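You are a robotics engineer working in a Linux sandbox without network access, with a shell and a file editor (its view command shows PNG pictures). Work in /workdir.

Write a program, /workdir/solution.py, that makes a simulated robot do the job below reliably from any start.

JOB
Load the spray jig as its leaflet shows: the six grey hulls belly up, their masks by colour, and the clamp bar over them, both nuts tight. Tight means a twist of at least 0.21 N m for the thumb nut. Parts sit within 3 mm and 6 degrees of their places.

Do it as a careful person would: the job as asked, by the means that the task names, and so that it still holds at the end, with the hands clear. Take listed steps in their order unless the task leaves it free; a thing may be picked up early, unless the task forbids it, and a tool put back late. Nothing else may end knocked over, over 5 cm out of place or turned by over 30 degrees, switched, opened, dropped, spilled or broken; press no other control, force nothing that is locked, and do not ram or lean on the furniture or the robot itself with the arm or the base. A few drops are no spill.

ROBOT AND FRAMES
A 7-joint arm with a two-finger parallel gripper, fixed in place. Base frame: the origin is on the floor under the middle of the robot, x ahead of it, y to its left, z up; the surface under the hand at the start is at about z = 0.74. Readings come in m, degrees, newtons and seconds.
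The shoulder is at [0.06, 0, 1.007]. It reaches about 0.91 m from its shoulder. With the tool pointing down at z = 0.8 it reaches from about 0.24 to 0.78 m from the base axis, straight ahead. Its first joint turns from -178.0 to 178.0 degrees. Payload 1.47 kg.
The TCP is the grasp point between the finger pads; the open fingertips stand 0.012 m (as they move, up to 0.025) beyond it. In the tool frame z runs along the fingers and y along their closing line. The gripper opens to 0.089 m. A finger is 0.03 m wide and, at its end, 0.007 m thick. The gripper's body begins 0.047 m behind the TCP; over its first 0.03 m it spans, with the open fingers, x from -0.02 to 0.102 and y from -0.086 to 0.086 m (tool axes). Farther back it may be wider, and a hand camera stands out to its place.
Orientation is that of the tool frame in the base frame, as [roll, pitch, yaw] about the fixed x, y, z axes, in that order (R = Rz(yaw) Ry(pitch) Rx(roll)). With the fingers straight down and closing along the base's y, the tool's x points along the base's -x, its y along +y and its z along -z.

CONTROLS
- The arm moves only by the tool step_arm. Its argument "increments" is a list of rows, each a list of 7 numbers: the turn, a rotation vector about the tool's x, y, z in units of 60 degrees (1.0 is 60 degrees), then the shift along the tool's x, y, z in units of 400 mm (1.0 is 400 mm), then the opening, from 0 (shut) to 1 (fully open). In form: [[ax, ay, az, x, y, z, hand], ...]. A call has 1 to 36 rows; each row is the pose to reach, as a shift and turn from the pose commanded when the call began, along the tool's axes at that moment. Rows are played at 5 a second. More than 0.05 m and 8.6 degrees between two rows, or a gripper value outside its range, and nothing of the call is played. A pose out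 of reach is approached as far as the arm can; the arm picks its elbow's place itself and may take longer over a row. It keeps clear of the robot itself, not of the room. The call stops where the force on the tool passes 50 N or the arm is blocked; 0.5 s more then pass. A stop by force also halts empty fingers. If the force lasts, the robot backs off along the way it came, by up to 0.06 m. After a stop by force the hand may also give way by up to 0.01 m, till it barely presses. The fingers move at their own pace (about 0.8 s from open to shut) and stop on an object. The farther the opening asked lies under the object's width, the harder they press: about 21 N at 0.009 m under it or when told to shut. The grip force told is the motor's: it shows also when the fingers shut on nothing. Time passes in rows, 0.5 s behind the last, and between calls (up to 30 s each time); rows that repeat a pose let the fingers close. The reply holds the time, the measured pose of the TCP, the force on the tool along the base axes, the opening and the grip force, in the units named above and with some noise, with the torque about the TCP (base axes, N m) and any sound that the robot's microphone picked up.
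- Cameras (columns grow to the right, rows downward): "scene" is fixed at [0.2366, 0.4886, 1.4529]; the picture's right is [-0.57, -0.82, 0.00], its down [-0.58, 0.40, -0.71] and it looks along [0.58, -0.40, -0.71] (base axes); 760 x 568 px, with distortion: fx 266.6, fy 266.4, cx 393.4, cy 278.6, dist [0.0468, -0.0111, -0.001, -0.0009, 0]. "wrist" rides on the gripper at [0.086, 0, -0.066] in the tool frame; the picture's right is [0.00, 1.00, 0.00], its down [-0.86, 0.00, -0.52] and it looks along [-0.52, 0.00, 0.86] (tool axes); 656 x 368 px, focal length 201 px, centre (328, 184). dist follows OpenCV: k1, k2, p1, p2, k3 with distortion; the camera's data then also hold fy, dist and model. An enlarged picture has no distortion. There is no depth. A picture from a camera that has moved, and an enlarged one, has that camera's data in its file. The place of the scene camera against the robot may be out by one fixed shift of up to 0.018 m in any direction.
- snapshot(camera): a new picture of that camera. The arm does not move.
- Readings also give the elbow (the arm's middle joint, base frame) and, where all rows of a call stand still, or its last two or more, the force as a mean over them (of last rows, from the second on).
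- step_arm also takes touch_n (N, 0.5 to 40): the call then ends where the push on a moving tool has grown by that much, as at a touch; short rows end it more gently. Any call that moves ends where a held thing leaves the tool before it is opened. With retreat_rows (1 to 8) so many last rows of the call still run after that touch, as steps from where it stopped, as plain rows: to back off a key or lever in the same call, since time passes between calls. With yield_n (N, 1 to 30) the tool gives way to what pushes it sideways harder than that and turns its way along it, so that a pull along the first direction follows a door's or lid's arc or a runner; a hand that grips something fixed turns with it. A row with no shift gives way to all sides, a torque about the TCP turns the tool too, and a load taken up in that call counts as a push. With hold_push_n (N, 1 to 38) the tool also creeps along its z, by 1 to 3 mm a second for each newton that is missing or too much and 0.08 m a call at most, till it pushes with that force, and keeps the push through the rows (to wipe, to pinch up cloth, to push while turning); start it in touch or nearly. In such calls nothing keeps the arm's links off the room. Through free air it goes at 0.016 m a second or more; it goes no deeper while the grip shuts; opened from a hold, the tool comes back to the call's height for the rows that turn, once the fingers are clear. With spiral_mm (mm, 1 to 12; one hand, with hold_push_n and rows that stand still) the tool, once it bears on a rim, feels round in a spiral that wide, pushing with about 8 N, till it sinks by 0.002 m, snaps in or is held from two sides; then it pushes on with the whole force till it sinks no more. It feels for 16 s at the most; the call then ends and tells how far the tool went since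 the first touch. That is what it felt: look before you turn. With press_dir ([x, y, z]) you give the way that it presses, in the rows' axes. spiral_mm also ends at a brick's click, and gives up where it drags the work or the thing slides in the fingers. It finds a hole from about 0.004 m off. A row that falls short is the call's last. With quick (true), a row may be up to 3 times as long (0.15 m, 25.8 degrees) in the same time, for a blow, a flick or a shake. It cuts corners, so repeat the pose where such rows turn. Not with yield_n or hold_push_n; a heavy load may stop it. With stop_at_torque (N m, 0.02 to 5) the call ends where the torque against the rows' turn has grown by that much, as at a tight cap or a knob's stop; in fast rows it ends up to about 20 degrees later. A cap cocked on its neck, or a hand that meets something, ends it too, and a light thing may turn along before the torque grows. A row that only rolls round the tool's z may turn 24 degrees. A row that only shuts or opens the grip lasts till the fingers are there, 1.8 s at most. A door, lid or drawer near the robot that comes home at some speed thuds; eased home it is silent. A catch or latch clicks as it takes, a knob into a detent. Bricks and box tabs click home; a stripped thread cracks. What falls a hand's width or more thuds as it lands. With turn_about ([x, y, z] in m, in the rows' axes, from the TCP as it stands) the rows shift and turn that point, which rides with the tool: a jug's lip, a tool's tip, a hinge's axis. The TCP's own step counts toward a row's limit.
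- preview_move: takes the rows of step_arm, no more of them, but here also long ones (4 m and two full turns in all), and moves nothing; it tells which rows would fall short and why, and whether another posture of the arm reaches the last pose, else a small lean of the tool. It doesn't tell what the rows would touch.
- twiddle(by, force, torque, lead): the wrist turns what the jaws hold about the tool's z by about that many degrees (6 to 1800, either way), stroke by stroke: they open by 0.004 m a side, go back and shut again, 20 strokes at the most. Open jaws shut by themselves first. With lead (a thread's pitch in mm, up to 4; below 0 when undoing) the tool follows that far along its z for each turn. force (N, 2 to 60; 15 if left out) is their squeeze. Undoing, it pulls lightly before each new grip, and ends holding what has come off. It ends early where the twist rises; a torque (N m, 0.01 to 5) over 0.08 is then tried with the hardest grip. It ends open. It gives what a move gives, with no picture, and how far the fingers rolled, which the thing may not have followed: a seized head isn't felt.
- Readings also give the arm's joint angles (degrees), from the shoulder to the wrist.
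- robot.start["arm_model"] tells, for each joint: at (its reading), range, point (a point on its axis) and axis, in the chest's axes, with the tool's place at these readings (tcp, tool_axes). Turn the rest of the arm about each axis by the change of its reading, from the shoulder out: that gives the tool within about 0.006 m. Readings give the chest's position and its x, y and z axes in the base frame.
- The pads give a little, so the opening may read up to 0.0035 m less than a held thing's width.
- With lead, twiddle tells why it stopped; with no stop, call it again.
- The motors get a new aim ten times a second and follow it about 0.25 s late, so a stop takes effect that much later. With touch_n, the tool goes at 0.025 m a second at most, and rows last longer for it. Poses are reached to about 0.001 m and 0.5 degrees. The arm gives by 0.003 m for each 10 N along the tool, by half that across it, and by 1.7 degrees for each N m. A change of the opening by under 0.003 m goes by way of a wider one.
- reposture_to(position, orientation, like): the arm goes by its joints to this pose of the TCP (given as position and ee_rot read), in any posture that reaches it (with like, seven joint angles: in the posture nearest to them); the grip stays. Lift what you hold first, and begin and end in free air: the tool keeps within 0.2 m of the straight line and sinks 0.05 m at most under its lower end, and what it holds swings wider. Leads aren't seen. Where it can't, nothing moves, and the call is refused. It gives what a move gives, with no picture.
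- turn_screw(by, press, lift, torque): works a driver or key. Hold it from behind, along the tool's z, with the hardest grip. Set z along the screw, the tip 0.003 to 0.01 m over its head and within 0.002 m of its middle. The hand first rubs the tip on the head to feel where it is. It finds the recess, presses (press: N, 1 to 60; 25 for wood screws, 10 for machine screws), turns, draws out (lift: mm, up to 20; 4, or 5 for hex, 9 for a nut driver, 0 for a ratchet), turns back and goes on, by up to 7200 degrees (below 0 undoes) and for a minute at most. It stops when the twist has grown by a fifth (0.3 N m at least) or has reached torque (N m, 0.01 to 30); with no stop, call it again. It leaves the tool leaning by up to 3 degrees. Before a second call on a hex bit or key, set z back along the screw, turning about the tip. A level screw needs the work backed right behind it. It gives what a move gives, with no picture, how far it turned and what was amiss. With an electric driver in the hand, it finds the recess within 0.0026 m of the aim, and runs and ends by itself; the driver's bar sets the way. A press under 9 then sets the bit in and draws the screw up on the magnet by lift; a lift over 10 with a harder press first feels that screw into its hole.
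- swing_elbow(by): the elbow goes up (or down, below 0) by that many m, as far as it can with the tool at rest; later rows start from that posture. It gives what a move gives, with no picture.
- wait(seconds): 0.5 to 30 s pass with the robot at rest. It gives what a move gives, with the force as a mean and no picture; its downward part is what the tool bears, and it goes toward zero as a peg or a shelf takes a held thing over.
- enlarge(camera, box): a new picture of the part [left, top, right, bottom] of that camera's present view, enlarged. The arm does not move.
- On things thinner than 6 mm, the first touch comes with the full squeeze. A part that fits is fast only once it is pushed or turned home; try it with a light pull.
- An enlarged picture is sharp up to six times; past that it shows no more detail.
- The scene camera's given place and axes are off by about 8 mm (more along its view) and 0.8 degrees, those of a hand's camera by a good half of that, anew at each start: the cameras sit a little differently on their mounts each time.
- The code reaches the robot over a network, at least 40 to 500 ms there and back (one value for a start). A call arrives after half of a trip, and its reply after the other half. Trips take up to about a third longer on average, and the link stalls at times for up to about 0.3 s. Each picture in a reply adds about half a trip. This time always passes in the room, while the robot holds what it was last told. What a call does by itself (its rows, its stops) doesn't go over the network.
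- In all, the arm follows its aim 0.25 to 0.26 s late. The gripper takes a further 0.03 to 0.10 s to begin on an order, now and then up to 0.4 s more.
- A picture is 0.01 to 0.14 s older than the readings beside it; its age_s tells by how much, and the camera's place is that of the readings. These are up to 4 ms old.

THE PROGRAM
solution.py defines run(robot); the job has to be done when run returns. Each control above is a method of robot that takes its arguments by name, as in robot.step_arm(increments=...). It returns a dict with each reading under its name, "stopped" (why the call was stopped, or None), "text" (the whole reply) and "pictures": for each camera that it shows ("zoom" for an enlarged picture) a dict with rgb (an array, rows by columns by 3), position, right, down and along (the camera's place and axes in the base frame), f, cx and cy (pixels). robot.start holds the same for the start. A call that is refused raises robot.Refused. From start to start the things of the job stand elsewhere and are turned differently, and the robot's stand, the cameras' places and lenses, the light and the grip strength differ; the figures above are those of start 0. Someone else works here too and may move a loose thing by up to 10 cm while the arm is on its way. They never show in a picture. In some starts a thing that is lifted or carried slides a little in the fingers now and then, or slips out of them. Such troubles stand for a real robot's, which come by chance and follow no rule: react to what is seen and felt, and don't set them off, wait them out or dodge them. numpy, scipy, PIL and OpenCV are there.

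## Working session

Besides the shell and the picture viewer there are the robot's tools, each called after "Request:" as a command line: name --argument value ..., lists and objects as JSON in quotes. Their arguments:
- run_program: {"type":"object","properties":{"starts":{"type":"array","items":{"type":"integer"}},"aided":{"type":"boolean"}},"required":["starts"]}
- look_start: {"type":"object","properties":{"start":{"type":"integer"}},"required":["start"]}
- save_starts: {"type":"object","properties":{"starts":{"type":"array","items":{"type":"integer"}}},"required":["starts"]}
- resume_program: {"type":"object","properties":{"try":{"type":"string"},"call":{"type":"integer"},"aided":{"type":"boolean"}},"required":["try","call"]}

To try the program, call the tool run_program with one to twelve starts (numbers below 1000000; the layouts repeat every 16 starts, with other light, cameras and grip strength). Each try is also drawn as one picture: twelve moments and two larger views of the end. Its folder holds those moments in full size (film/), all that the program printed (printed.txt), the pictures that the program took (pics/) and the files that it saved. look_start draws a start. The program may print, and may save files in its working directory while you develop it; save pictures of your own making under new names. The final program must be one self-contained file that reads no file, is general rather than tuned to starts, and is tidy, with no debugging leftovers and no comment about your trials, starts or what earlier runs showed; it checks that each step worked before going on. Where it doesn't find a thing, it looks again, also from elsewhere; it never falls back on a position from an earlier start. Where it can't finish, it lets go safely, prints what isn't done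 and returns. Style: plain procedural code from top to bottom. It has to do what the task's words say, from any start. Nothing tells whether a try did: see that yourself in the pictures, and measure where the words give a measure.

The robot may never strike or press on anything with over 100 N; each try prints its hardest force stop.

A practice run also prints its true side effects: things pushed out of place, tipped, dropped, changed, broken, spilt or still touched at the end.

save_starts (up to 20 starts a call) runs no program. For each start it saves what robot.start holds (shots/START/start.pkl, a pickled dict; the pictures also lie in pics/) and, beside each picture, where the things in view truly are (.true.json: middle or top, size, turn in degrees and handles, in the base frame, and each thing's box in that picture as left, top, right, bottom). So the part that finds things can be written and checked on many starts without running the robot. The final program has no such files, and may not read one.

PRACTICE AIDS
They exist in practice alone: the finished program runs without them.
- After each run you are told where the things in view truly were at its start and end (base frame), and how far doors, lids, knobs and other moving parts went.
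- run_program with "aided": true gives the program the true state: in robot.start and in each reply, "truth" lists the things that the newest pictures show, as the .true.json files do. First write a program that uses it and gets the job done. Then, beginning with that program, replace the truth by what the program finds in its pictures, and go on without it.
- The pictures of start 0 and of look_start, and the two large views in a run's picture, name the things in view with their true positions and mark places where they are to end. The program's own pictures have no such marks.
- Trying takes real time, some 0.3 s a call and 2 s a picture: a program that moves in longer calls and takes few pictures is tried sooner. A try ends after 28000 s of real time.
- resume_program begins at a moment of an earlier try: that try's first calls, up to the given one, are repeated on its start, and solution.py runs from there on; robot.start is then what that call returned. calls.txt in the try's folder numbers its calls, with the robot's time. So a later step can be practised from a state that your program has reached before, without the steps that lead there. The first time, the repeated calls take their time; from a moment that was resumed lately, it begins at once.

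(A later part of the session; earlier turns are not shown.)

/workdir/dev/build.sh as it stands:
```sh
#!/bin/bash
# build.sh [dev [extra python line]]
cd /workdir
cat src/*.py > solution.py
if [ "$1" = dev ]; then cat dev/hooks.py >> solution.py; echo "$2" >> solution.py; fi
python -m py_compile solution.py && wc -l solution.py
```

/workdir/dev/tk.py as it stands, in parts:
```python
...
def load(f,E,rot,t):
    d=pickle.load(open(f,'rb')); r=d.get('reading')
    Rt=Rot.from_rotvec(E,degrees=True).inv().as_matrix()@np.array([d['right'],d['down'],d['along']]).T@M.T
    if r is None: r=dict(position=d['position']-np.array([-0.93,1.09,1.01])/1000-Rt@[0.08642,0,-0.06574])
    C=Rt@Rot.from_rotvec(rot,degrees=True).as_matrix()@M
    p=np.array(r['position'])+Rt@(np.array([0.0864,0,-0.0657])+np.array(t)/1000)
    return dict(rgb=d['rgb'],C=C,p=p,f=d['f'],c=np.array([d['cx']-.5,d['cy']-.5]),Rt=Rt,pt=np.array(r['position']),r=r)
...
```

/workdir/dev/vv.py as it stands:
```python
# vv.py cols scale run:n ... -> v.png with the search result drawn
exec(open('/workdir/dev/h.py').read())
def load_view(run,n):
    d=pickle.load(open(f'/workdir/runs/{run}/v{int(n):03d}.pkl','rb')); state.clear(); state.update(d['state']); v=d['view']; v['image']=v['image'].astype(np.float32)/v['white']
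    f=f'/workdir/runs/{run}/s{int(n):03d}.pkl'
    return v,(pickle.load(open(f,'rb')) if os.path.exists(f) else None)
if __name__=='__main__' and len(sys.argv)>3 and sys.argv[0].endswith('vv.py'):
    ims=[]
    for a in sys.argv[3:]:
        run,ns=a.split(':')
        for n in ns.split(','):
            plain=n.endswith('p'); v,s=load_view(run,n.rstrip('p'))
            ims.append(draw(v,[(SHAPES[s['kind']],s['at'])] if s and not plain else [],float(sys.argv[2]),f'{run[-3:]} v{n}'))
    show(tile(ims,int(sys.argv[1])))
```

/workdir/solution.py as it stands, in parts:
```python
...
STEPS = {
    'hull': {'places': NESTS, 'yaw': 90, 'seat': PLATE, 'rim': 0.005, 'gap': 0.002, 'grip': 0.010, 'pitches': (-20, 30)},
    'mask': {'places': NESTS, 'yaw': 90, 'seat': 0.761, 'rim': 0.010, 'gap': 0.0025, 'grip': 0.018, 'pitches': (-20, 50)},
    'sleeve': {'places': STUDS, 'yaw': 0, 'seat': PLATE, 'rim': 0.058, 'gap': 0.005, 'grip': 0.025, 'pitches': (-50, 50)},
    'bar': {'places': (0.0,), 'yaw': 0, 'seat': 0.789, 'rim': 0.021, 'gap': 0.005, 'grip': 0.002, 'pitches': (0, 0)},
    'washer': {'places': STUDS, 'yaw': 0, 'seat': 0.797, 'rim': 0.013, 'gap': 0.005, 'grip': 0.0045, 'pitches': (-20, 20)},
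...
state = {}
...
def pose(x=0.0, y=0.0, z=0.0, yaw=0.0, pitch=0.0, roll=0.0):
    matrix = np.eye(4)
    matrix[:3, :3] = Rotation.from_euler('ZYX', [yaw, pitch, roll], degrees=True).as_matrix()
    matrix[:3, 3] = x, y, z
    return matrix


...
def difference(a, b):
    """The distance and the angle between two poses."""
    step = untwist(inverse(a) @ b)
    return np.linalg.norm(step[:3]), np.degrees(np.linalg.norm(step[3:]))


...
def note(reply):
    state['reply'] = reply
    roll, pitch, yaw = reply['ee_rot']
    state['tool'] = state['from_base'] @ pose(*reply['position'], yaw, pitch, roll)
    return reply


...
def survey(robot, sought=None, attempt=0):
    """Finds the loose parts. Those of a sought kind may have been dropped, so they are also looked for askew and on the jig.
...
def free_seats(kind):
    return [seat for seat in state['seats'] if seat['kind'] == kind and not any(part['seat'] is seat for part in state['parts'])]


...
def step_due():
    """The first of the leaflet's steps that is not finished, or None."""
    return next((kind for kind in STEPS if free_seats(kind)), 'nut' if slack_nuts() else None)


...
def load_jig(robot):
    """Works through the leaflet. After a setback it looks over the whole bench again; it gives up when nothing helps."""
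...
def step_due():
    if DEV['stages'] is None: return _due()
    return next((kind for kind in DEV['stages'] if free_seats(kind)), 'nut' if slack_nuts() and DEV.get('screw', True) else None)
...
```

```bash
cd /workdir; cat src/g_survey.py src/h_plan.py
```

```text
# ---------------------------------------------------------------- getting to know the bench

OVER_JIG = hand_pose(0, -0.06, 0.98, 90, 15)

# From where the bench is looked over, and the middle and reach of the region seen. The last one is the jig.
REGIONS = ((hand_pose(0.28, 0.017, 0.97, 0, 22), (0.34, 0.02), (0.13, 0.26)),
           (hand_pose(0, -0.13, 0.97, 90), (0, -0.15), (0.27, 0.09)),
           (hand_pose(-0.28, 0.017, 0.97, 180, 22), (-0.34, 0.02), (0.13, 0.26)),
           (OVER_JIG, (0, 0), (0.25, 0.08)))


def corners(middle, reach):
    return [(*np.add(middle, np.multiply(reach, signs)), z) for signs in product((-1, 1), repeat=2) for z in (TABLE, 0.77)]


def look_from(robot, station, points=None, margin=0.0):
    travel(robot, station, FULL_OPENING)
    play(robot, [state['aim']])
    return photograph(robot, points, margin)


def label_middle(side):
    return apply(state['jig'], [side * LABEL_X, LABEL_Y, PLATE])


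def take_stance(robot, direction):
    """Brings the arm into its usual posture, high up, with the hand looking out in a direction of the base frame."""
    move(robot, raised(state['aim'], max(0, 1.08 - state['aim'][2, 3])))
    station = hand_pose(*(SHOULDER + 0.32 * outward(direction))[:2], 1.08, direction + 90, 20)
    orientation = Rotation.from_matrix(station[:3, :3]).as_euler('xyz', degrees=True)
    note(robot.reposture_to(position=station[:3, 3].tolist(), orientation=orientation.tolist(), like=[direction, -25, 0, 125, 0, 85, -105]))
    state['aim'] = state['tool']


def unwind_arm(robot):
    """The arm picks its elbow's place itself, and may end up with its upper arm turned right round."""
    if abs(state['reply']['joint angles'][2]) > 90:
        travel(robot, OVER_JIG)
        take_stance(robot, wrap(bearing((0, 0)) - heading(state['from_base'])))


def find_jig(robot):
    """Looks round the robot till the jig shows, and makes it the origin."""
    for direction in (15, 50, -20, 85, -55, 120, -90):
        take_stance(robot, direction)
        view = photograph(robot)
        balance(view)
        jig = jig_in(view)
        if jig is not None:
            change_frame(jig)
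            return
    raise Trouble('the jig was not found')


def sight_labels_from_above(robot):
    left = look_from(robot, OVER_JIG, [label_middle(-1)], 0.04)
    return sight_label(left, -1) + sight_label(photograph(robot, [label_middle(1)], 0.04), 1)


def measure_jig(robot):
    """Fixes the jig's pose, and the camera's on the hand, from pictures of the labels from several sides."""
    sightings = sight_labels_from_above(robot)
    if len(sightings) == 2:
        fit_labels(sightings, 0.001)
    for side, turn, back, aside in ((-1, 90, -0.01, 0), (-1, -90, 0.07, 0.08), (1, -90, -0.01, 0), (1, 90, 0.07, -0.08)):
        label = label_middle(side)
        station = pose(*label[:2], 0.845, bearing(label) + turn) @ hand_pose(-back, -aside, 0, 0)
        sightings += sight_label(look_from(robot, station, [label], 0.04), side)
    measured = len(sightings) >= 5 and fit_labels(sightings, 1) > 0.5
    change_frame(state['jig'])
    return measured


def follow_jig(robot):
    """The jig is not fixed to the bench. If it has shifted, so have the parts in it."""
    sightings, before = sight_labels_from_above(robot), state['jig']
    if len(sightings) == 2:
        fit_labels(sightings, 0.001)
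    for part in state['parts']:
        if part['seat'] is not None:
            part['pose'] = state['jig'] @ inverse(before) @ part['pose']


def read_leaflet(robot):
    """The seats that the leaflet shows, each with the kind and colour of its part."""
    panel = apply(LEAFLET, grid((0.135, 0.05), (0.08, 0.03), 0, 0.02).reshape(-1, 3))
    for station in (hand_pose(0.11, -0.01, 0.87, 0), hand_pose(0.135, -0.03, 0.88, 90, 25), hand_pose(0.09, -0.03, 0.90, 0)):
        masks = mask_colours_in(look_from(robot, station, panel, 0.01))
        if masks:
            return [{'kind': kind, 'colour': masks[number] if kind == 'mask' else KINDS[kind]['colours'][0],
                     'pose': pose(place, 0, step['seat'], step['yaw'])}
                    for kind, step in STEPS.items() for number, place in enumerate(step['places'])]
    raise Trouble('the leaflet could not be read')


def survey(robot, sought=None, attempt=0):
    """Finds the loose parts. Those of a sought kind may have been dropped, so they are also looked for askew and on the jig.
    Each further attempt looks from somewhat elsewhere."""
    shift, found = pose(*0.025 * min(attempt, 1) * outward(140 * attempt)), []
    for station, middle, reach in REGIONS if sought else REGIONS[:-1]:
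        view = look_from(robot, shift @ station, corners(middle, reach), 0.01)
        if station is not OVER_JIG:
            balance(view)
            found += [part for kind in KINDS for part in parts_in(view, kind, middle, reach, False)]
            state['board'] = board_in(view) if middle[0] == 0 else state['board']
        found += parts_in(view, sought, middle, reach, True) if sought else []
    admit(found, sought)


def lift_out(part, room):
    """A picture tells distances poorly, so a small part that seems sunk into something is moved up along the line of sight."""
    width, _, height = KINDS[part['kind']]['size']
    slant = np.radians(lean(part['pose']))
    depth = (height * np.cos(slant) + width * np.sin(slant)) / 2 - 0.0015
    ray = part['eye'] - middle_of(part)
    while middle_of(part)[2] - depth < TABLE or clearance([middle_of(part) - depth * UP], room) <= 0:
        part['pose'] = pose(*0.001 * ray / ray[2]) @ part['pose']


def in_line(part, other):
    """Whether the line of sight to a part passes through the middle of another."""
    ray = middle_of(part) - part['eye']
    return np.linalg.norm(np.cross(ray, middle_of(other) - part['eye'])) < 0.014 * np.linalg.norm(ray)


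def clash(part, other, sought):
    """Whether a find is a known part seen again, or a piece of one. Only what may have been dropped can lie on top of other parts."""
    if matches(part, other):
        return overlap(part, other) > (0.6 if part['kind'] == sought else 0.25) or in_line(part, other) or (not other['seat'] and in_line(other, part))
    return sought not in (part['kind'], other['kind']) and overlap(part, other) > 0.25


def admit(found, sought):
    """Keeps the clearest finds, as many as the leaflet calls for. One that a close look has not borne out counts for less."""
    state['parts'] = [part for part in state['parts'] if part['seat']]
    room = [(into, half, rounding) for into, half, rounding in solids(None) if not rounding]
    for part in found:
        if is_round(part['kind']):
            lift_out(part, room)
        part['worth'] -= 0.15 * sum(np.linalg.norm(middle_of(part) - spot) < 0.02 for spot in state['doubts'])
    for part in sorted(found, key=lambda part: (list(KINDS).index(part['kind']), -part['worth'])):
        wanted = sum(matches(seat, part) for seat in state['seats']) - sum(matches(other, part) for other in state['parts'])
        if wanted and not any(clash(part, other, sought) for other in state['parts']):
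            state['parts'].append(part)


def matches(first, second):
    return (first['kind'], first['colour']) == (second['kind'], second['colour'])


def free_seats(kind):
    return [seat for seat in state['seats'] if seat['kind'] == kind and not any(part['seat'] is seat for part in state['parts'])]


# ---------------------------------------------------------------- planning
# A plan names the tool's pose at the part, the opening with which it comes, and the width that it should find there.

def solids(leaving_out):
    """What stands on the bench and round it, as boxes: the pose of the underside, the size, and the rounding of the sides."""
    jig, board = state['jig'], state['board']
    boxes = [(pose(y=0.369), (2, 0.2, 2), 0), (LEAFLET @ pose(0, 0.155, -0.3), (0.43, 0.31, 0.3), 0), (jig, (0.456, 0.14, PLATE), 0)]
    for side in (-1, 1):
        boxes += [(pose(side * 0.71), (0.4, 2, 0.8), 0), (pose(side * 0.69, 0.27), (0.4, 0.4, 1), 0)]
        boxes += [(jig @ pose(STUDS[side > 0]), STUD, STUD[0] / 2)] + [(jig @ pose(nest, side * PIN_Y), PIN, PIN[0] / 2) for nest in NESTS]
        if board is not None:
            boxes += [(board @ pose(side * BOARD[0] / 4), (BOARD[0] / 2, *BOARD[1:]), 0),
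                      (board @ pose(side * 0.13, 0.027), (0.012, 0.026, 0.014), 0), (board @ pose(side * 0.025, -0.027), (0.012, 0.026, 0.013), 0)]
    for part in state['parts']:
        if part is not leaving_out:
            size = KINDS[part['kind']]['size']
            boxes += [(part['pose'], size, size[0] / 2 * is_round(part['kind']))] + [(part['pose'], KNOB, 0)] * (part['kind'] == 'mask')
    return [(inverse(at @ pose(z=size[2] / 2)), np.array(size) / 2, rounding) for at, size, rounding in boxes]


def clearance(points, room):
    least = 1.0
    for into, half, rounding in room:
        beyond = np.abs(apply(into, points)) - half
        least = min(least, np.maximum(np.hypot(*np.maximum(beyond[:, :2] + rounding, 0).T) - rounding, beyond[:, 2]).min())
    return least


@lru_cache
def hand_points(*openings):
    return np.vstack([box_points(*box) for box in hand_boxes(openings[0])] + [box_points(*box) for box in hand_boxes(openings[1])[[0, 4]]])


def crowding(tool, opening, width, room):
    """A cost for how near the hand comes to other things while its fingers go from one opening to another."""
    points = apply(tool, hand_points(opening, width))
    gap = min(clearance(points, room), 2 * (points[:, 2].min() - TABLE))
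    return np.inf if gap < 0.001 else max(0, 1 - gap / 0.005)


def strain(tool):
    """A cost for how awkward a pose is for the arm."""
    span, bend, wrist = posture(tool)
    if tool[2, 2] > -0.55 or not 0.17 < span < 0.628 or bend < 22 or abs(wrist) > 148:
        return np.inf
    return lean(tool) / 10 + (wrist / 120) ** 4 + max(0, span - 0.61) * 50 + max(0, 30 - bend) / 8


def blindness(tool, part, room):
    """A cost for a small part, not yet measured, that would be hidden from the camera when the hand hovers over it."""
    if part.get('measured') or not is_round(part['kind']):
        return 0
    eye = (raised(tool, HOVER) @ state['mount'])[:3, 3]
    return 5 * (clearance(np.linspace(eye, middle_of(part) + 0.005 * UP, 40), room) < 0.002)


def shunned(tool):
    """Whether both of the last two setbacks came over this place, with the fingers closing this way."""
    return sum(np.linalg.norm((tool - at)[:2, 3]) < 0.025 and abs(tool[:3, 1] @ at[:3, 1]) > 0.95 for at in state['setbacks'][-2:]) == 2


def holds(part, pitches):
    """The poses in which the fingers can close on a part: strain, tool, width, and the part's pose as it is taken."""
    kind, poses, found = part['kind'], [part['pose']], []
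    length, width, height = KNOB if kind == 'mask' else KINDS[kind]['size']
    yaw_step, pitch_step = (15, 10) if is_round(kind) else (90 if kind == 'mask' else 180, 5)
    if is_round(kind):
        level = poses[0] @ pose(yaw=np.degrees(np.arctan2(poses[0][2, 1], poses[0][2, 0])) * (lean(poses[0]) > 5))
        poses = [level, level @ pose(z=height, roll=180)]
    sides = [(at, pose(z=STEPS[kind]['grip'], yaw=yaw), length if yaw % 180 else width) for at in poses for yaw in range(0, 360, yaw_step)]
    sides += [(poses[0], pose(z=height / 2, pitch=90) @ pose(yaw=yaw), height) for yaw in (90, 270) if kind == 'sleeve']
    for (at, side, across), pitch in product(sides, range(pitches[0], pitches[1] + 1, pitch_step)):
        tool = at @ side @ hand_pose(0, 0, 0, 0, pitch)
        if tool[2, 2] < -0.55 and abs(tool[2, 1]) < 0.5 and not shunned(tool):
            # The more the fingers slant, the nearer to their lower corner they take the part. Upright, they may take it off their middle.
            slant = np.degrees(np.arcsin(tool[2, 0]))
            edge = np.sign(slant) * np.interp(abs(slant), (0, 10, 45), (0, 0.0125 if kind in ('washer', 'nut') else 0.0033, 0.015))
            tool = raised(tool @ pose(edge, 0, -fingertip(across)), (0.015 - abs(edge)) * abs(tool[2, 0]) - 0.005)
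            offsets = (0, -0.009, 0.009, -0.02, 0.02)[:5 if kind == 'hull' else 3] if any(pitches) and abs(edge) < 0.003 else (0,)
            found += [(strain(tool) + 80 * abs(offset), tool @ pose(offset), across, at) for offset in offsets]
    return sorted(found, key=lambda hold: hold[0])


def best_goal(kind, goals, grip, width, room):
    """Of several poses for a held part, the easiest to set it down in, and the cost of that.
    A washer is so thin that the fingertips may come to rest beside it."""
    least, best = np.inf, None
    for cost, number in sorted((strain(goal @ inverse(grip)), number) for number, goal in enumerate(goals)):
        if cost < least:
            cost += crowding(raised(goals[number] @ inverse(grip), 0.005 * (kind == 'washer')), width + RELEASE, width, room)
        if cost < least:
            least, best = cost, goals[number]
    return least, best


def carrying_plan(part, goals, pitches):
    """The easiest grasp with which a part can be taken to one of the goals, or None. Where room is tight, the fingers open
    less or stay higher. A washer gives them so little to hold that they go down till they bear on what it lies on."""
    room, least, best = solids(part), np.inf, None
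    stride, count, sink = {'washer': (0.001, 4, 0.002), 'hull': (0.002, 3, 0)}.get(part['kind'], (0.002, 4, 0))
    for cost, tool, width, at in holds(part, pitches) if goals else []:
        if cost >= least:
            break
        extra, lift, spare = min((crowding(raised(tool, lift * stride), width + spare, width, room) + 0.45 * lift + 0.6 * (spare < 0.01), lift, spare)
                                 for lift, spare in product(range(count), (0.013, 0.006)))
        extra += blindness(tool, part, room)
        if cost + extra < least:
            tool = raised(tool, lift * stride - sink)
            cost += extra + best_goal(part['kind'], goals, inverse(tool) @ at, width, room)[0]
            if cost < least:
                least, best = cost, {'tool': tool, 'opening': width + spare, 'width': width, 'pose': at}
    return best


def seat_for(part):
    """A small part goes to the nearest seat. The nests are filled from the far end, so that little is carried over full ones."""
    seats = [seat for seat in free_seats(part['kind']) if matches(seat, part)]
    if is_round(part['kind']):
        return min(seats, key=lambda seat: abs(seat['pose'][0, 3] - middle_of(part)[0]))
    side = sum(middle_of(other)[0] for other in state['parts'] if other['kind'] == part['kind'] and other['seat'] is None)
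    return min(seats, key=lambda seat: side * seat['pose'][0, 3])


def poses_in(seat):
    turns = range(0, 360, 15 if is_round(seat['kind']) else 360 if seat['kind'] == 'hull' else 180)
    return [state['jig'] @ seat['pose'] @ pose(yaw=turn) for turn in turns]


def free_spots(part):
    """Poses in which a part can be set aside: the bar's on its board, the others' on bare bench within easy reach.
    A nut that stands on its rim is set down so far tipped that it falls flat."""
    if part['kind'] == 'bar':
        return [] if state['board'] is None else [state['board'] @ pose(0, 0.027, 0.014, turn) for turn in (0, 180)]
    room, spots = solids(part), []
    turns = [pose(yaw=turn) for turn in (range(-90, 91, 45) if part['kind'] == 'hull' else range(0, 360, 45))]
    if part['kind'] == 'nut' and lean(part['pose']) > 60:
        turns = [turn @ pose(z=0.36 * NUT, pitch=-45) for turn in turns]
    if part['kind'] == 'sleeve':
        turns += [pose(yaw=turn) @ FALLEN @ pose(yaw=spin) for turn in (-90, 90) for spin in (0, 180)]
    for x, y in grid((0, -0.04), (0.39, 0.15), 0, 0.03).reshape(-1, 3)[:, :2]:
        distance = np.hypot(*(x, y) - shoulder()[:2])
        for turn in turns if 0.33 < distance < 0.6 else []:
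            spot = pose(x, y, TABLE, bearing((x, y))) @ turn
            points = body_points({**part, 'pose': spot})
            gap = clearance(points, room)
            if gap > 0.012 and points[:, 1].min() > -0.225:
                spots.append((distance - 10 * min(gap, 0.03), spot))
    return [spot for _, spot in sorted(spots, key=lambda spot: spot[0])[:60]]


def seating_plan(part):
    return carrying_plan(part, poses_in(seat_for(part)), STEPS[part['kind']]['pitches'])


def regrasping_plan(part):
    return carrying_plan(part, free_spots(part), {'hull': (-30, 30), 'bar': (0, 0), 'sleeve': (-90, 90), 'nut': (-90, 90)}.get(part['kind'], (-50, 50)))


def pressing_pose(point, turn, slant):
    """The shut fingers with their lower edge on a point, slanting towards the robot, the camera away from the leaflet."""
    side = np.sign(point[0])
    edge = pose(0, -side * np.sign(slant) * 0.006, -fingertip(0))
    return pose(*point, -side * turn, roll=slant) @ hand_pose(0, 0, 0, 90 - 90 * side) @ edge


def clear_pulls(part, room):
    """The shifts by which a part can slide to an open place beside the jig, each with a cost."""
    points, middle, pulls = body_points(part), middle_of(part), []
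    needed = min(0.008, clearance(points, room) - 0.001)
    for x, y in product((0.30, 0.33, 0.36, 0.39), (-0.18, -0.12, -0.06, 0, 0.06, 0.12)):
        pull = np.array([np.sign(middle[0]) * x, y, middle[2]]) - middle
        gap, distance = clearance(points + pull, room), np.linalg.norm((middle + pull - shoulder())[:2])
        swept = np.vstack([points + share * pull for share in np.linspace(0.05, 1, 12)])
        if np.linalg.norm(pull) > 0.04 and gap > 0.008 and clearance(swept, room) > needed:
            pulls.append((100 * max(0, distance - 0.61) + 5 * np.linalg.norm(pull) + 200 * max(0, 0.02 - gap), pull))
    return pulls


def dragging_plan(part):
    """For a part on the bench that is too far off or too hemmed in to be gripped: the poses between which the fingers draw it."""
    if part['kind'] not in ('hull', 'mask') or body_points(part)[:, 2].min() > TABLE + 0.004 or lean(part['pose']) > 5:
        return None
    room, plans = solids(part), []
    pulls = clear_pulls(part, room)
    spots = [(0, 0, KNOB[2])] if part['kind'] == 'mask' else [(along, 0, BELLY) for along in (0, -0.02, 0.02)]
    for spot, turn, slant in product(spots, range(-10, 41, 10), (0, 10, 20, 30, 35, 40, 45, 50, 55)):
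        point = apply(part['pose'], spot)
        tool = pressing_pose(point, turn, slant)
        cost = strain(tool) + 100 * abs(spot[0]) + 3 * (slant == 0)
        if cost < np.inf and crowding(tool, 0.0, 0.0, room) < 0.5:
            for (effort, pull), last in product(pulls, {min(slant, 15), min(slant, 1)}):
                end = pressing_pose(point + pull, turn, last)
                plans.append((cost + effort + strain(end) + 3 * (last < 10), {'tool': tool, 'opening': 0.0, 'end': end, 'pull': pull}))
    for cost, plan in sorted(plans, key=lambda plan: plan[0]):
        if cost < np.inf and all(crowding(at, 0.0, 0.0, room) < 0.5 for at in line(plan['tool'], plan['end'])):
            return plan
    return None


def looking_plan(part):
    """For a part that has been seen only from afar: a pose over which to see it better."""
    room = solids(part)
    for cost, tool, _, _ in [] if part.get('measured') else holds(part, (-20, 50)):
        if cost + crowding(raised(tool, HOVER), 0.03, 0.03, room) < np.inf and not blindness(tool, part, room):
            return {'tool': tool, 'opening': 0.03}
    return None


def lies_on_top(part):
    x, y, z = middle_of(part)
    return (abs(x) < 0.24 and abs(y) < 0.085) or (not is_round(part['kind']) and z > TABLE + KINDS[part['kind']]['size'][2] / 2 + 0.004)


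def choose(kind):
    """The part to deal with next, and how. What lies on the jig or on other parts comes first, then what can go straight
    to its seat. The rows of hulls and masks are cleared outwards from the jig's line, so that none is carried over another."""
    loose = [part for part in state['parts'] if part['seat'] is None]
    loose.sort(key=lambda part: -abs(middle_of(part)[0]) if is_round(kind) else abs(middle_of(part)[1]))
    due = [part for part in loose if part['kind'] == kind]
    due = [part for part in due if lies_on_top(part)] or due
    if not due:
        raise Trouble(f'no loose {kind} was found')
    in_the_way = [part for part in loose if part is not due[0] and not part.get('aside') and np.linalg.norm(middle_of(part) - middle_of(due[0])) < 0.12]
    for way, part in [*product((seating_plan, regrasping_plan, dragging_plan, looking_plan), due), *product([regrasping_plan], in_the_way)]:
        plan = way(part)
        if plan:
            return part, way, plan
    raise Trouble(f'no {kind} can be reached')
```

```bash
cd /workdir; cat src/i_handle.py src/j_run.py; cat dev/hooks.py
```

```text
# ---------------------------------------------------------------- handling parts

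def look_at(robot, part, leeway):
    """Measures a part under the hand. Raises Trouble if it is not about where it was supposed to be."""
    kind = part['kind']
    if kind == 'bar':
        at, support = look_at_bar(robot, part)
    else:
        view = photograph(robot, body_points(part), leeway)
        ranges = (0.006, 0, 0, 12 * (lean(part['pose']) > 45)) if is_round(kind) else (0, 0, 0, 1000 * leeway)
        at, support = search(view, part, pose(*middle_of(part)), (leeway, leeway, *ranges))
        for guess in [at, part['pose']] if support < KINDS[kind]['least'] + 0.2 else []:
            askew, better = fit_askew(view, kind, guess, (0, -0.07, 0.07))
            if better > max(support + 0.03, KINDS[kind]['least'] + 0.05):
                at, support = askew, better
    if support < KINDS[kind]['least']:
        state['doubts'].append(middle_of(part))
        raise Trouble(f'a {kind} is not where it was thought to be')
    part.update(pose=at, measured=True)


def look_at_bar(robot, bar):
    """The bar's pose from a picture of each end."""
    at, views = bar['pose'], []
    for end in sorted(apply(at, [(stud, 0, 0.008) for stud in STUDS]), key=lambda end: abs(end[0] - state['aim'][0, 3])):
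        side = np.sign(end[0] - at[0, 3])
        views.append(look_from(robot, hand_pose(end[0] - 0.05 * side, end[1], max(0.875, end[2] + 0.078), 90 - 90 * side), [end], 0.03))
    for leeway in (0.012, 0.006, 0.002):
        at, support = fit(views, 'bar', at, [0.005, 0.005, 0.008, 0, 0.03, 0.02], leeway)
    return at, support


def look_at_grip(robot):
    """Measures how the held part sits in the fingers, between which it may slide and swing. Returns whether it could."""
    part = state['held']
    part['pose'] = state['tool'] @ part['grip']
    view = photograph(robot, body_points(part), 0.008)
    part['pose'] = view['tool'] @ part['grip']
    pivot = view['tool'] @ pose(z=fingertip(part['width']) - 0.005)
    at, support = search(view, part, pivot, (0.01 * (part['kind'] != 'bar'), 0, 0.01, 0, 20, 0))
    if support > KINDS[part['kind']]['least']:
        part['grip'] = inverse(view['tool']) @ at
    return support > KINDS[part['kind']]['least']


def pick_up(robot, part, plan):
    """Grips a part and lifts it. The fingers come and go as nearly upright as they can within their own planes."""
    up = UP - plan['tool'][2, 1] * plan['tool'][:3, 1]
    travel(robot, pose(*0.03 * up) @ plan['tool'], plan['opening'])
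    settle(robot, plan['tool'])
    if abs(set_fingers(robot, 0) - plan['width']) > 0.003:
        set_fingers(robot, plan['opening'])
        raise Trouble(f'the fingers did not close on the {part["kind"]} as planned')
    # The pads centre and straighten the part, so only an error along them stays.
    error = (inverse(plan['tool']) @ state['tool'])[:3, 3] * [1, 0, 1]
    part.update(grip=inverse(plan['tool'] @ pose(*error)) @ plan['pose'], width=plan['width'])
    state['held'] = part
    move(robot, pose(*0.02 * up) @ state['aim'], step=0.01)


def gap_over(goal):
    return (state['tool'] @ state['held']['grip'] - goal)[2, 3]


def lower(robot, goals, rim, exactly):
    """Takes the held part to the easiest of the goals, which it returns, and lowers it till it bears."""
    part = state['held']
    _, goal = best_goal(part['kind'], goals, part['grip'], part['width'], solids(part))
    if goal is not None:
        travel(robot, raised(goal @ inverse(part['grip']), rim + 0.012))
        if not look_at_grip(robot) and exactly:
            raise Trouble(f'the {part["kind"]} does not sit as it should in the fingers')
    if goal is None or strain(goal @ inverse(part['grip'])) == np.inf:
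        raise Trouble(f'the {part["kind"]} cannot be set down as it is held')
    if gap_over(goal) < rim + 0.006:
        move(robot, raised(goal @ inverse(part['grip']), rim + 0.012))
    settle(robot, raised(goal @ inverse(part['grip']), rim + 0.003), KINDS[part['kind']]['size'][0])
    feel(robot, raised(goal @ inverse(part['grip']), -0.003), 5)
    if state['reply']['width'] < part['width'] / 2:
        raise Trouble(f'the {part["kind"]} has slipped out of the fingers')
    return goal


def insert(robot, seat):
    """Lowers the held part into a seat. If it stays on a rim, it feels round for the way in, more widely each time."""
    goals, step = poses_in(seat), STEPS[seat['kind']]
    for spiral in (1, 2, 3):
        goal = lower(robot, goals, step['rim'], True)
        if gap_over(goal) > step['gap']:
            play(robot, [state['aim']] * 2, hold_push_n=8, spiral_mm=spiral, press_dir=(state['aim'][:3, :3].T @ -UP).tolist())
            state['aim'] = state['tool']
        if gap_over(goal) < step['gap']:
            return
        goals = [goal]
    raise Trouble(f'a {seat["kind"]} would not go into its place')


def release(robot):
    part, state['held'] = state['held'], None
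    part.update(pose=state['tool'] @ part['grip'], measured=False)
    set_fingers(robot, part['width'] + RELEASE)
    play(robot, [raised(state['aim'], 0.012)])
    move(robot, raised(state['aim'], HOVER - 0.012), step=0.02)


def note_seat(part):
    """Counts a part as in place if it has been measured there. A nut need only sit on its stud."""
    for seat in free_seats(part['kind']):
        at = inverse(state['jig'] @ seat['pose']) @ part['pose']
        turn = 0 if is_round(part['kind']) else abs(wrap(heading(at))) if part['kind'] == 'hull' else abs(wrap(2 * heading(at))) / 2
        off = np.linalg.norm(at[:3, 3] * [1, 1, 0.2 if part['kind'] == 'nut' else 1])
        if matches(seat, part) and off < 0.0025 and turn < 4 and lean(at) < (10 if is_round(part['kind']) else 4):
            part['seat'] = seat


def put_in_place(robot):
    part = state['held']
    seat = seat_for(part)
    insert(robot, seat)
    if part['kind'] == 'nut':
        stroke(robot)
    release(robot)
    part['pose'] = min(poses_in(seat), key=lambda at: difference(at, part['pose'])[1])
    look_at(robot, part, 0.005)
    note_seat(part)


def set_aside(robot):
    state['held']['aside'] = True
    lower(robot, free_spots(state['held']), 0.005, False)
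    release(robot)


def drag(robot, part, plan):
    """Presses lightly on a part with the shut fingers and draws it nearer."""
    travel(robot, raised(plan['tool'], 0.02), 0.0)
    if not feel(robot, raised(plan['tool'], -0.01), 3):
        raise Trouble(f'the fingers did not meet the {part["kind"]}')
    start = state['aim']
    end = raised(plan['end'], (start - plan['tool'])[2, 3])
    if not play(robot, line(start, end, 0.012), hold_push_n=4, press_dir=(start[:3, :3].T @ -UP).tolist()):
        part.update(pose=pose(*plan['pull']) @ part['pose'], measured=False)
    state['aim'] = state['tool']
    move(robot, raised(state['aim'], HOVER))


# ---------------------------------------------------------------- the nuts

def roll(robot, angle, step=22, **options):
    """Turns the hand about its own axis till the last joint is at that angle."""
    turn = angle - posture(state['aim'])[2]
    count = int(abs(turn) / step) + 1
    return play(robot, [state['aim'] @ pose(yaw=turn * row / count) for row in range(1, count + 1)], **options)


def stroke(robot):
    """Turns the nut in the fingers clockwise as far as the wrist goes, with a light push that makes the thread take."""
    roll(robot, HALF_STROKE, hold_push_n=3, stop_at_torque=0.12)
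    state['aim'] = state['tool']


def hard_stroke(robot):
    """A slow stroke with the hardest grip, under which a seated nut yields little by little. Returns whether it resisted."""
    set_fingers(robot, 0)
    roll(robot, HALF_STROKE, step=2.5)
    return state['reply']['torque'][2] > 0.07


def twist_test(robot, torque):
    """Tightens the nut further. Returns whether the wrist felt that much twist."""
    stopped = note(robot.twiddle(by=1080, force=15, torque=torque, lead=1))['stopped']
    state['aim'] = state['tool']
    return 'rose to the torque' in (stopped or '')


def nut_height(robot, nut):
    """How far a nut on its stud is from its seat."""
    seat = state['jig'] @ nut['seat']['pose']
    nut['pose'] = raised(seat, 0.003)
    nut['pose'], support = search(photograph(robot, body_points(nut), 0.008), nut, seat, (0.001, 0.001, 0.005, 0, 0, 0))
    if support < KINDS['nut']['least']:
        nut['seat'] = None
        raise Trouble('a nut is no longer on its stud')
    return (nut['pose'] - seat)[2, 3]


def screw_down(robot, nut):
    """Runs a nut down its stud in light strokes, tightens it in hard ones, and goes on till the wrist feels the twist."""
    x, y, z = apply(state['jig'], nut['seat']['pose'][:3, 3])
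    start = hand_pose(x, y, z + 0.003 + fingertip(NUT), bearing((x, y)) + HALF_STROKE)
    opening, twists, resisted, reached = NUT + 0.012, list(TWISTS), 0, False
    move(robot, raised(state['aim'], max(0, start[2, 3] + HOVER - state['aim'][2, 3])))
    travel(robot, raised(start, 0.02), opening)
    for _ in range(36):
        height = nut_height(robot, nut)
        nut['tight'] = reached and height < 0.0015
        if nut['tight'] or not twists:
            break
        roll(robot, -HALF_STROKE)
        settle(robot, raised(start, height))
        set_fingers(robot, NUT - 0.004)
        if height >= 0.0015:
            stroke(robot)
        elif resisted < HARD_STROKES:
            resisted += hard_stroke(robot)
        else:
            reached = twist_test(robot, twists.pop(0))
        set_fingers(robot, opening)
    move(robot, raised(state['aim'], HOVER))
    if not nut['tight']:
        raise Trouble('a nut would not get tight')


# ---------------------------------------------------------------- the job

def slack_nuts():
    return [part for part in state['parts'] if part['kind'] == 'nut' and part['seat'] is not None and not part.get('tight')]


def step_due():
    """The first of the leaflet's steps that is not finished, or None."""
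    return next((kind for kind in STEPS if free_seats(kind)), 'nut' if slack_nuts() else None)


def advance(robot, kind):
    """Deals with one part: puts it in place, or makes that possible."""
    if kind == 'nut' and slack_nuts():
        screw_down(robot, slack_nuts()[0])
        return
    part, way, plan = choose(kind)
    if part['kind'] != 'bar':
        travel(robot, raised(plan['tool'], HOVER), max(plan['opening'], 0.03))
    look_at(robot, part, 0.012)
    note_seat(part)
    plan = way(part) if part['seat'] is None else None
    if plan and way is dragging_plan:
        drag(robot, part, plan)
    elif plan:
        pick_up(robot, part, plan)
        (put_in_place if way is seating_plan else set_aside)(robot)


def check_step(robot, kind):
    """Looks at the jig after a step. Hulls and masks that do not show in their nests are taken up again."""
    follow_jig(robot)
    if kind in ('hull', 'mask'):
        view = photograph(robot, corners(*REGIONS[-1][1:]))
        for part in state['parts']:
            if part['kind'] == kind and fit([view], kind, part['pose'], [0.001, 0.001, 0.001, 0, 0, 0.01], 0.002)[1] < KINDS[kind]['least']:
                part.update(seat=None, measured=False)


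def let_go(robot):
    """Frees the hand after a setback and lifts it clear. What it still holds is set down on the bench."""
    part = state['held']
    if part is not None and set_fingers(robot, 0) > part['width'] / 2:
        try:
            set_aside(robot)
        except Trouble:
            feel(robot, moved_to(state['aim'], *state['aim'][:2, 3], TABLE), 5)
    state['held'] = None
    set_fingers(robot, max(state['reply']['width'] + 0.004, 0.02))
    play(robot, line(state['aim'], raised(state['aim'], max(0.01, CARRY + 0.05 - state['aim'][2, 3])), 0.02))


def load_jig(robot):
    """Works through the leaflet. After a setback it looks over the whole bench again; it gives up when nothing helps."""
    setbacks, idle, troubled = state['setbacks'], 0, False
    while step_due() and len(setbacks) < 7 and idle < 16:
        kind = step_due()
        left, idle = len(free_seats(kind)), idle + 1
        try:
            if troubled:
                follow_jig(robot)
                survey(robot, kind, len(setbacks) - 1)
            troubled = False
            unwind_arm(robot)
            advance(robot, kind)
            if step_due() != kind:
                check_step(robot, kind)
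        except (Trouble, robot.Refused) as trouble:
            print(f'Setback: {trouble}.')
            setbacks.append(state['tool'])
            troubled = True
            let_go(robot)
        if len(free_seats(kind)) < left:
            setbacks.clear()
            idle = 0


def run(robot):
    state.update(from_base=np.eye(4), jig=np.eye(4), mount=CAMERA_MOUNT, offsets=[], white=np.float32([180, 180, 180]),
                 focal=robot.start['pictures']['wrist']['f'], opening=FULL_OPENING, held=None, board=None, parts=[], seats=[], doubts=[], setbacks=[])
    note(robot.start)
    state['aim'] = state['tool']
    try:
        find_jig(robot)
        if not measure_jig(robot) and not measure_jig(robot):
            raise Trouble('the labels of the jig could not be measured')
        state['seats'] = read_leaflet(robot)
        survey(robot)
        load_jig(robot)
    except (Trouble, robot.Refused) as trouble:
        print(f'Stopped: {trouble}.')
        let_go(robot)
    if not state['seats']:
        print('Not done: nothing has been loaded.')
    elif step_due():
        missing = [f'{len(free_seats(kind))} x {kind} not in place' for kind in STEPS if free_seats(kind)]
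        print('Not done: ' + ', '.join(missing + ['a nut not tight'] * len(slack_nuts())) + '.')
    else:
        print('The jig is loaded and both nuts are tight.')


# ================================================================ development hooks
import pickle, time, traceback, os
np.set_printoptions(precision=1, suppress=True, linewidth=220)
DEV = {'n': 0, 'stages': None}
def log(*a):
    with open('log.txt', 'a') as f: f.write(' '.join(map(str, a)) + '\n')
def fmt(P): return '%s y%.1f l%.1f' % (P[:3, 3] * 1000, heading(P), lean(P))
def now(): return 't%.0f' % state['reply']['t']
def snap_state(): return {k: v for k, v in state.items() if k not in ('reply', 'offsets')}
class Spy:
    def __init__(self, robot): self._r = robot; self.calls = 0
    def __getattr__(self, name):
        f = getattr(self._r, name)
        if not callable(f) or name == 'Refused': return f
        def g(**kw):
            self.calls += 1
            held = DEV.pop('armed', None) if name == 'step_arm' else None
            if held is not None:
                rows = kw['increments']; k = RNG.integers(0, len(rows)); rows = (rows + rows[-1:] * 3)[:min(k + 4, 36)]
                kw['increments'] = [row[:6] + [(held['width'] + 0.012) / FULL_OPENING if i >= k else row[6]] for i, row in enumerate(rows)]
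                log('FORCED DROP', held['kind'], 'row', k, 'at', (state['aim'] @ pose(*np.array(rows[min(k, len(rows) - 1)][3:6]) * 0.4))[:3, 3] * 1000)
            r = f(**kw)
            if held is not None: r['stopped'] = 'forced drop of ' + held['kind']
            if 'position' in r:
                T = state['from_base'] @ pose(*r['position'], *r['ee_rot'][::-1]); q = r['joint angles']; m = posture(T)
                log('  c%d t%.0f %s %s %s hy%.1f l%.1f F%s Tz%.2f w%.1f/%.0f q%s m%.2f,%d,%d %s' % (self.calls, r['t'], name[:4], len(kw.get('increments', [])), T[:3, 3] * 1000, wrap(hand_yaw(T)), lean(T), np.array(r['ft_force']), r['torque'][2], r['width'] * 1000, r['finger_force'],
                    np.round(q).astype(int), m[0], m[1], m[2], ' '.join(k[:5] for k in kw if k not in ('increments',))), r['stopped'] or '',
                    *(['\n      ' + '; '.join(l for l in r['text'].split('\n') if not l.startswith(('t:', 'position', 'ee_rot', 'ft_force', 'torque', 'width', 'finger_force', 'joint angles', 'elbow', 'chest')))] if 'spiral_mm' in kw or 'sound' in r['text'] or name == 'twiddle' else []))
            return r
        return g
_photograph = photograph
def photograph(robot, points=None, margin=0.0):
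    view = _photograph(robot, points, margin)
    DEV['n'] += 1; view['n'] = DEV['n']
    small = dict(view, image=np.uint8(np.round(view['image'] * state['white'])), white=state['white'])
    pickle.dump({'view': small, 'state': snap_state(), 'call': robot.calls}, open('v%03d.pkl' % DEV['n'], 'wb'))
    log('  photo v%03d c%d zoom %.1f' % (DEV['n'], robot.calls, view['focal'] / state['focal']))
    return view
_search = search
def search(view, part, pivot, ranges):
    at, support = _search(view, part, pivot, ranges)
    log('  search v%03d %s s%.2f %s moved %s' % (view['n'], part['kind'], support, fmt(at), untwist(inverse(part['pose']) @ at) * [1000, 1000, 1000, 57.3, 57.3, 57.3]))
    pickle.dump({'kind': part['kind'], 'prior': part['pose'], 'at': at, 'pivot': pivot, 'ranges': ranges}, open('s%03d.pkl' % view['n'], 'wb'))
    return at, support
def traced(name, after=None):
    f = globals()[name]
    def g(*a, **k):
        log('>', name, now())
        try: r = f(*a, **k)
        except Trouble as e:
            log('TROUBLE', name, e); raise
        if after: log('<', name, after(r, *a))
        return r
    globals()[name] = g
def parts_text(): return ''.join('\n      %s %s s%.2f %s %s' % (p['kind'], p['colour'], p['worth'], fmt(p['pose']), 'seated' if p['seat'] else '') for p in state['parts'])
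traced('find_jig', lambda r, *a: 'shoulder %s' % (shoulder() * 1000))
traced('measure_jig', lambda r, *a: '%s jig %s mount %s' % (r, fmt(state['jig']), untwist(inverse(CAMERA_MOUNT) @ state['mount']) * [1000, 1000, 1000, 57.3, 57.3, 57.3]))
traced('follow_jig', lambda r, *a: 'jig %s %.2f' % (state['jig'][:2, 3] * 1000, heading(state['jig'])))
traced('read_leaflet', lambda r, *a: [s['colour'] for s in r if s['kind'] == 'mask'])
traced('survey', lambda r, *a: 'board %s %s' % (state['board'] is not None and fmt(state['board']), parts_text()))
traced('choose', lambda r, *a: '%s %s %s %s tool %s hy%.0f open %.0f' % (r[1].__name__, r[0]['kind'], r[0]['colour'], fmt(r[0]['pose']), fmt(r[2]['tool']), hand_yaw(r[2]['tool']), r[2]['opening'] * 1000))
traced('look_at', lambda r, robot, part, *a: '%s %s' % (part['kind'], fmt(part['pose'])))
traced('look_at_bar', lambda r, *a: 's%.2f' % r[1])
traced('nut_height', lambda r, *a: 'H %.2f' % (r * 1000))
traced('check_step', lambda r, *a: 'seated %d' % sum(p['seat'] is not None for p in state['parts']))
traced('lower', lambda r, *a: 'goal %s GAP %.1f' % (fmt(r), gap_over(r) * 1000))
traced('put_in_place', lambda r, *a: 'seated %d' % sum(p['seat'] is not None for p in state['parts']))
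for _name in ('pick_up', 'set_aside', 'drag', 'screw_down', 'let_go', 'take_stance'): traced(_name)
_due = step_due
def step_due():
    if DEV['stages'] is None: return _due()
    return next((kind for kind in DEV['stages'] if free_seats(kind)), 'nut' if slack_nuts() and DEV.get('screw', True) else None)
_advance = advance
def advance(robot, kind):
    if not DEV.get('screw', True):
        for p in slack_nuts(): p['tight'] = True
        if not free_seats(kind): return
    _advance(robot, kind)
RNG = np.random.default_rng()
_travel = travel
def travel(robot, target, opening=None):
    held = state['held']
    if held is not None and difference(state['aim'], target)[0] > 0.05 and RNG.random() < DEV.get('drop', {}).get(held['kind'], 0) and DEV.get('row', 0) < 3:
        DEV['armed'] = held; DEV['forced'] = True; DEV['row'] = DEV.get('row', 0) + 1
    elif held is not None: DEV['row'] = 0
    _travel(robot, target, opening)
_let_go = let_go
def let_go(robot):
    if DEV.pop('forced', False): del state['setbacks'][:-1]
    _let_go(robot)
_run = run
def run(robot):
    robot = Spy(robot)
    try: _run(robot)
    except Exception:
        log(traceback.format_exc()); print(traceback.format_exc()[-600:])
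    log('END', now(), parts_text())
```

```bash
cd /workdir; cat dev/t44.py; for s in 301 303 306; do echo == $s; grep -n "FORCED DROP nut\|TROUBLE\|> survey\|photo" runs/040_start$s/log.txt | grep -A14 "FORCED DROP nut" | head -70; done
```

```text
exec(open('/workdir/dev/vv.py').read())
fmt=lambda P:'%s y%.0f l%.0f'%(middle_of({'kind':'nut','pose':P})*1000,np.degrees(np.arctan2(P[1,2],P[0,2])),lean(P))
ims=[]
for run,ns in (('040_start301',(61,68,75,82)),('040_start303',(87,94,101,108)),('040_start306',(97,111,118,131))):
    for n in ns:
        v,s=load_view(run,n)
        part=min([p for p in state['parts'] if p['kind']=='nut'],key=lambda p:np.linalg.norm((p['pose']-s['prior'])[:3,3]))
        photograph=lambda *a:v
        t=time.time()
        try: look_at(None,part,0.012); ok=True
        except Trouble: ok=False
        sup=fit([v],'nut',part['pose'],[.001]*3+[.01]*3,.001)[1]
        pl=ok and (seating_plan(part) or regrasping_plan(part))
        print(run,n,ok,fmt(part['pose']),'s%.2f'%sup,pl and ('tool',(pl['tool'][:3,3]*1000),round(lean(pl['tool']))),'%.0fs'%(time.time()-t))
        ims.append(draw(v,[(SHAPES['nut'],part['pose'])],.58,f'{run} {n}'))
for run,ns in (('040_start301',(58,59)),('040_start303',(84,85)),('040_start306',(94,95)),('040_start315',(78,85)),('040_start304',(151,158))):
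    for n in ns:
        v,s=load_view(run,n); reg=min(REGIONS,key=lambda r:difference(r[0],v['tool'])[0])
        if reg is not REGIONS[-1]: balance(v)
        print(run,n,[(fmt(p['pose']),round(p['worth'],2)) for p in parts_in(v,'nut',*reg[1:],True)])
show(tile(ims,4))
== 301
423:FORCED DROP nut row 12 at [-268.3 -114.6  808.9]
425:TROUBLE lower a move was cut short: forced drop of nut
426:TROUBLE set_aside a move was cut short: forced drop of nut
434:  photo v055 c217 zoom 6.0
435:  photo v056 c218 zoom 6.0
437:> survey t457
440:  photo v057 c221 zoom 1.6
443:  photo v058 c224 zoom 1.4
446:  photo v059 c227 zoom 1.6
449:  photo v060 c230 zoom 1.7
474:  photo v061 c232 zoom 4.5
476:TROUBLE look_at a nut is not where it was thought to be
483:  photo v062 c237 zoom 6.0
484:  photo v063 c238 zoom 6.0
486:> survey t507
== 303
523:FORCED DROP nut row 10 at [-211.6 -137.   826.2]
525:TROUBLE lower a move was cut short: forced drop of nut
526:TROUBLE put_in_place a move was cut short: forced drop of nut
534:  photo v067 c266 zoom 6.0
535:  photo v068 c267 zoom 5.9
537:> survey t711
540:  photo v069 c270 zoom 1.6
543:  photo v070 c273 zoom 1.4
546:  photo v071 c276 zoom 1.6
549:  photo v072 c279 zoom 1.6
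578:  photo v073 c284 zoom 4.6
591:FORCED DROP nut row 1 at [-223.3 -149.6  806. ]
593:TROUBLE lower a move was cut short: forced drop of nut
594:TROUBLE set_aside a move was cut short: forced drop of nut
602:  photo v074 c298 zoom 6.0
603:  photo v075 c299 zoom 5.9
605:> survey t798
608:  photo v076 c302 zoom 1.6
611:  photo v077 c305 zoom 1.4
614:  photo v078 c308 zoom 1.6
617:  photo v079 c311 zoom 1.6
642:  photo v080 c313 zoom 4.3
656:FORCED DROP nut row 5 at [-267.2 -137.   806.3]
658:TROUBLE lower a move was cut short: forced drop of nut
659:TROUBLE set_aside a move was cut short: forced drop of nut
667:  photo v081 c328 zoom 5.9
668:  photo v082 c329 zoom 5.9
670:> survey t880
673:  photo v083 c332 zoom 1.6
676:  photo v084 c335 zoom 1.4
679:  photo v085 c338 zoom 1.6
682:  photo v086 c341 zoom 1.6
707:  photo v087 c343 zoom 4.7
709:TROUBLE look_at a nut is not where it was thought to be
716:  photo v088 c348 zoom 6.0
717:  photo v089 c349 zoom 6.0
719:> survey t938
== 306
738:FORCED DROP nut row 10 at [-240.3 -137.   808.2]
740:TROUBLE lower a move was cut short: forced drop of nut
741:TROUBLE set_aside a move was cut short: forced drop of nut
749:  photo v091 c361 zoom 6.0
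750:  photo v092 c362 zoom 6.0
752:> survey t960
755:  photo v093 c365 zoom 1.6
758:  photo v094 c368 zoom 1.4
761:  photo v095 c371 zoom 1.7
764:  photo v096 c374 zoom 1.7
793:  photo v097 c379 zoom 5.1
795:TROUBLE look_at a nut is not where it was thought to be
802:  photo v098 c384 zoom 6.0
803:  photo v099 c385 zoom 6.0
805:> survey t1034
```

```bash
cd /workdir; head -20 runs/040_start301/calls.txt; ls runs/040_start301 | head -30; cat runs/040_start301/printed.txt
```

```text
1 1.4 s step_arm
2 3.8 s reposture_to
3 3.9 s enlarge
4 9.0 s step_arm
5 9.8 s step_arm
6 9.9 s enlarge
7 10.1 s enlarge
8 14.8 s step_arm
9 15.6 s step_arm
10 15.7 s enlarge
11 22.2 s step_arm
12 23.0 s step_arm
13 23.1 s enlarge
14 27.4 s step_arm
15 28.2 s step_arm
16 28.4 s enlarge
17 34.9 s step_arm
18 35.7 s step_arm
19 35.8 s enlarge
20 41.5 s step_arm
calls.txt
film
film.png
log.txt
pics
printed.txt
s012.pkl
s013.pkl
s014.pkl
s015.pkl
s022.pkl
s029.pkl
s030.pkl
s031.pkl
s046.pkl
s047.pkl
s048.pkl
s049.pkl
s050.pkl
s051.pkl
s054.pkl
s061.pkl
s068.pkl
s075.pkl
s082.pkl
s089.pkl
s096.pkl
solution.py
v001.pkl
v002.pkl
Setback: a move was cut short: forced drop of sleeve.
Setback: a sleeve is not where it was thought to be.
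Setback: a move was cut short: forced drop of bar.
Setback: a move was cut short: forced drop of nut.
Setback: a nut is not where it was thought to be.
Setback: a nut is not where it was thought to be.
Setback: a nut is not where it was thought to be.
Setback: a nut is not where it was thought to be.
Setback: a nut is not where it was thought to be.
Setback: a nut is not where it was thought to be.
Not done: 6 x hull not in place, 6 x mask not in place, 2 x nut not in place.
```

```bash
cd /workdir; cat > dev/mkres.py <<'E'
import pickle, sys, base64, zlib
states=[]
for a in sys.argv[1:]:
    run,n=a.split(':')
    d=pickle.load(open(f'runs/{run}/v{int(n):03d}.pkl','rb'))
    states.append(d['state']); print(run,n,'call',d['call'],file=sys.stderr)
blob=base64.b64encode(zlib.compress(pickle.dumps(states))).decode()
print(f'''
import base64, zlib
RES = pickle.loads(zlib.decompress(base64.b64decode("{blob}")))
def _run(robot):
    def off(s):
        r = robot.start
        return difference(s['from_base'] @ pose(*r['position'], *r['ee_rot'][::-1]), s['tool'])[0]
    state.update(min(RES, key=off)); state['offsets'] = []; state['setbacks'] = []
    note(robot.start)
    survey(robot, step_due(), 0)
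    load_jig(robot)
    print('left', [(k, len(free_seats(k))) for k in STEPS])
''')
E
python dev/mkres.py 040_start301:56 040_start303:82 040_start306:92 > /tmp/res.py
dev/build.sh dev "DEV['stages']=('sleeve','bar','washer','nut'); DEV['screw']=False"; cat /tmp/res.py >> solution.py; python -m py_compile solution.py; grep -n "^218 \|^219 " runs/040_start301/calls.txt
```

```text
1617 solution.py
218:218 457.1 s enlarge
219:219 461.5 s step_arm040_start301 56 call 218
040_start303 82 call 329
040_start306 92 call 362
```

Request:
resume_program --try "040_start301" --call 218

```text
start 301: the program ran to its end; ended at 688 s after 97 calls; force stops 0; side effects: none; picture: runs/041_start301/film.png
truly, at the start (base frame, m): spray jig middle [0.423, -0.04, 0.775], turned -90.0 degrees; primed hull middle [0.254, 0.318, 0.749], turned -115.0 degrees; primed hull middle [0.34, 0.336, 0.749], turned -94.0 degrees; primed hull middle [0.42, 0.33, 0.749], turned -83.0 degrees; primed hull middle [0.491, 0.319, 0.749], turned -83.0 degrees; primed hull middle [0.56, 0.282, 0.749], turned -93.0 degrees; primed hull middle [0.635, 0.348, 0.749], turned 72.0 degrees; spray mask middle [0.405, -0.444, 0.754], turned -82.0 degrees; spray mask middle [0.237, -0.361, 0.754], turned 90.0 degrees; spray mask middle [0.313, -0.373, 0.754], turned 103.0 degrees; spray mask middle [0.561, -0.379, 0.754], turned -90.0 degrees; spray mask middle [0.634, -0.337, 0.754], turned 96.0 degrees; spray mask middle [0.495, -0.356, 0.754], turned -94.0 degrees; clamp bar middle [0.312, -0.035, 0.758], turned -88.0 degrees; spacer sleeve middle [0.265, 0.153, 0.764], turned -167.0 degrees; thick washer middle [0.257, -0.012, 0.755], turned 92.0 degrees
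truly, at the end (base frame, m): spray jig middle [0.423, -0.04, 0.775], turned -90.0 degrees; primed hull middle [0.254, 0.318, 0.749], turned -115.0 degrees; primed hull middle [0.34, 0.336, 0.749], turned -94.0 degrees; primed hull middle [0.42, 0.33, 0.749], turned -83.0 degrees; primed hull middle [0.491, 0.319, 0.749], turned -83.0 degrees; primed hull middle [0.56, 0.282, 0.749], turned -93.0 degrees; primed hull middle [0.635, 0.348, 0.749], turned 72.0 degrees; spray mask middle [0.405, -0.444, 0.754], turned -82.0 degrees; spray mask middle [0.237, -0.361, 0.754], turned 90.0 degrees; spray mask middle [0.313, -0.373, 0.754], turned 103.0 degrees; spray mask middle [0.561, -0.379, 0.754], turned -90.0 degrees; spray mask middle [0.634, -0.337, 0.754], turned 96.0 degrees; spray mask middle [0.495, -0.356, 0.754], turned -94.0 degrees; clamp bar middle [0.423, -0.039, 0.793], turned -90.0 degrees; spacer sleeve middle [0.423, 0.172, 0.77], turned -168.0 degrees; thick washer middle [0.423, 0.172, 0.799], turned 94.0 degrees
Setback: a nut is not where it was thought to be.
left [('hull', 6), ('mask', 6), ('sleeve', 0), ('bar', 0), ('washer', 0), ('nut', 0)]
```

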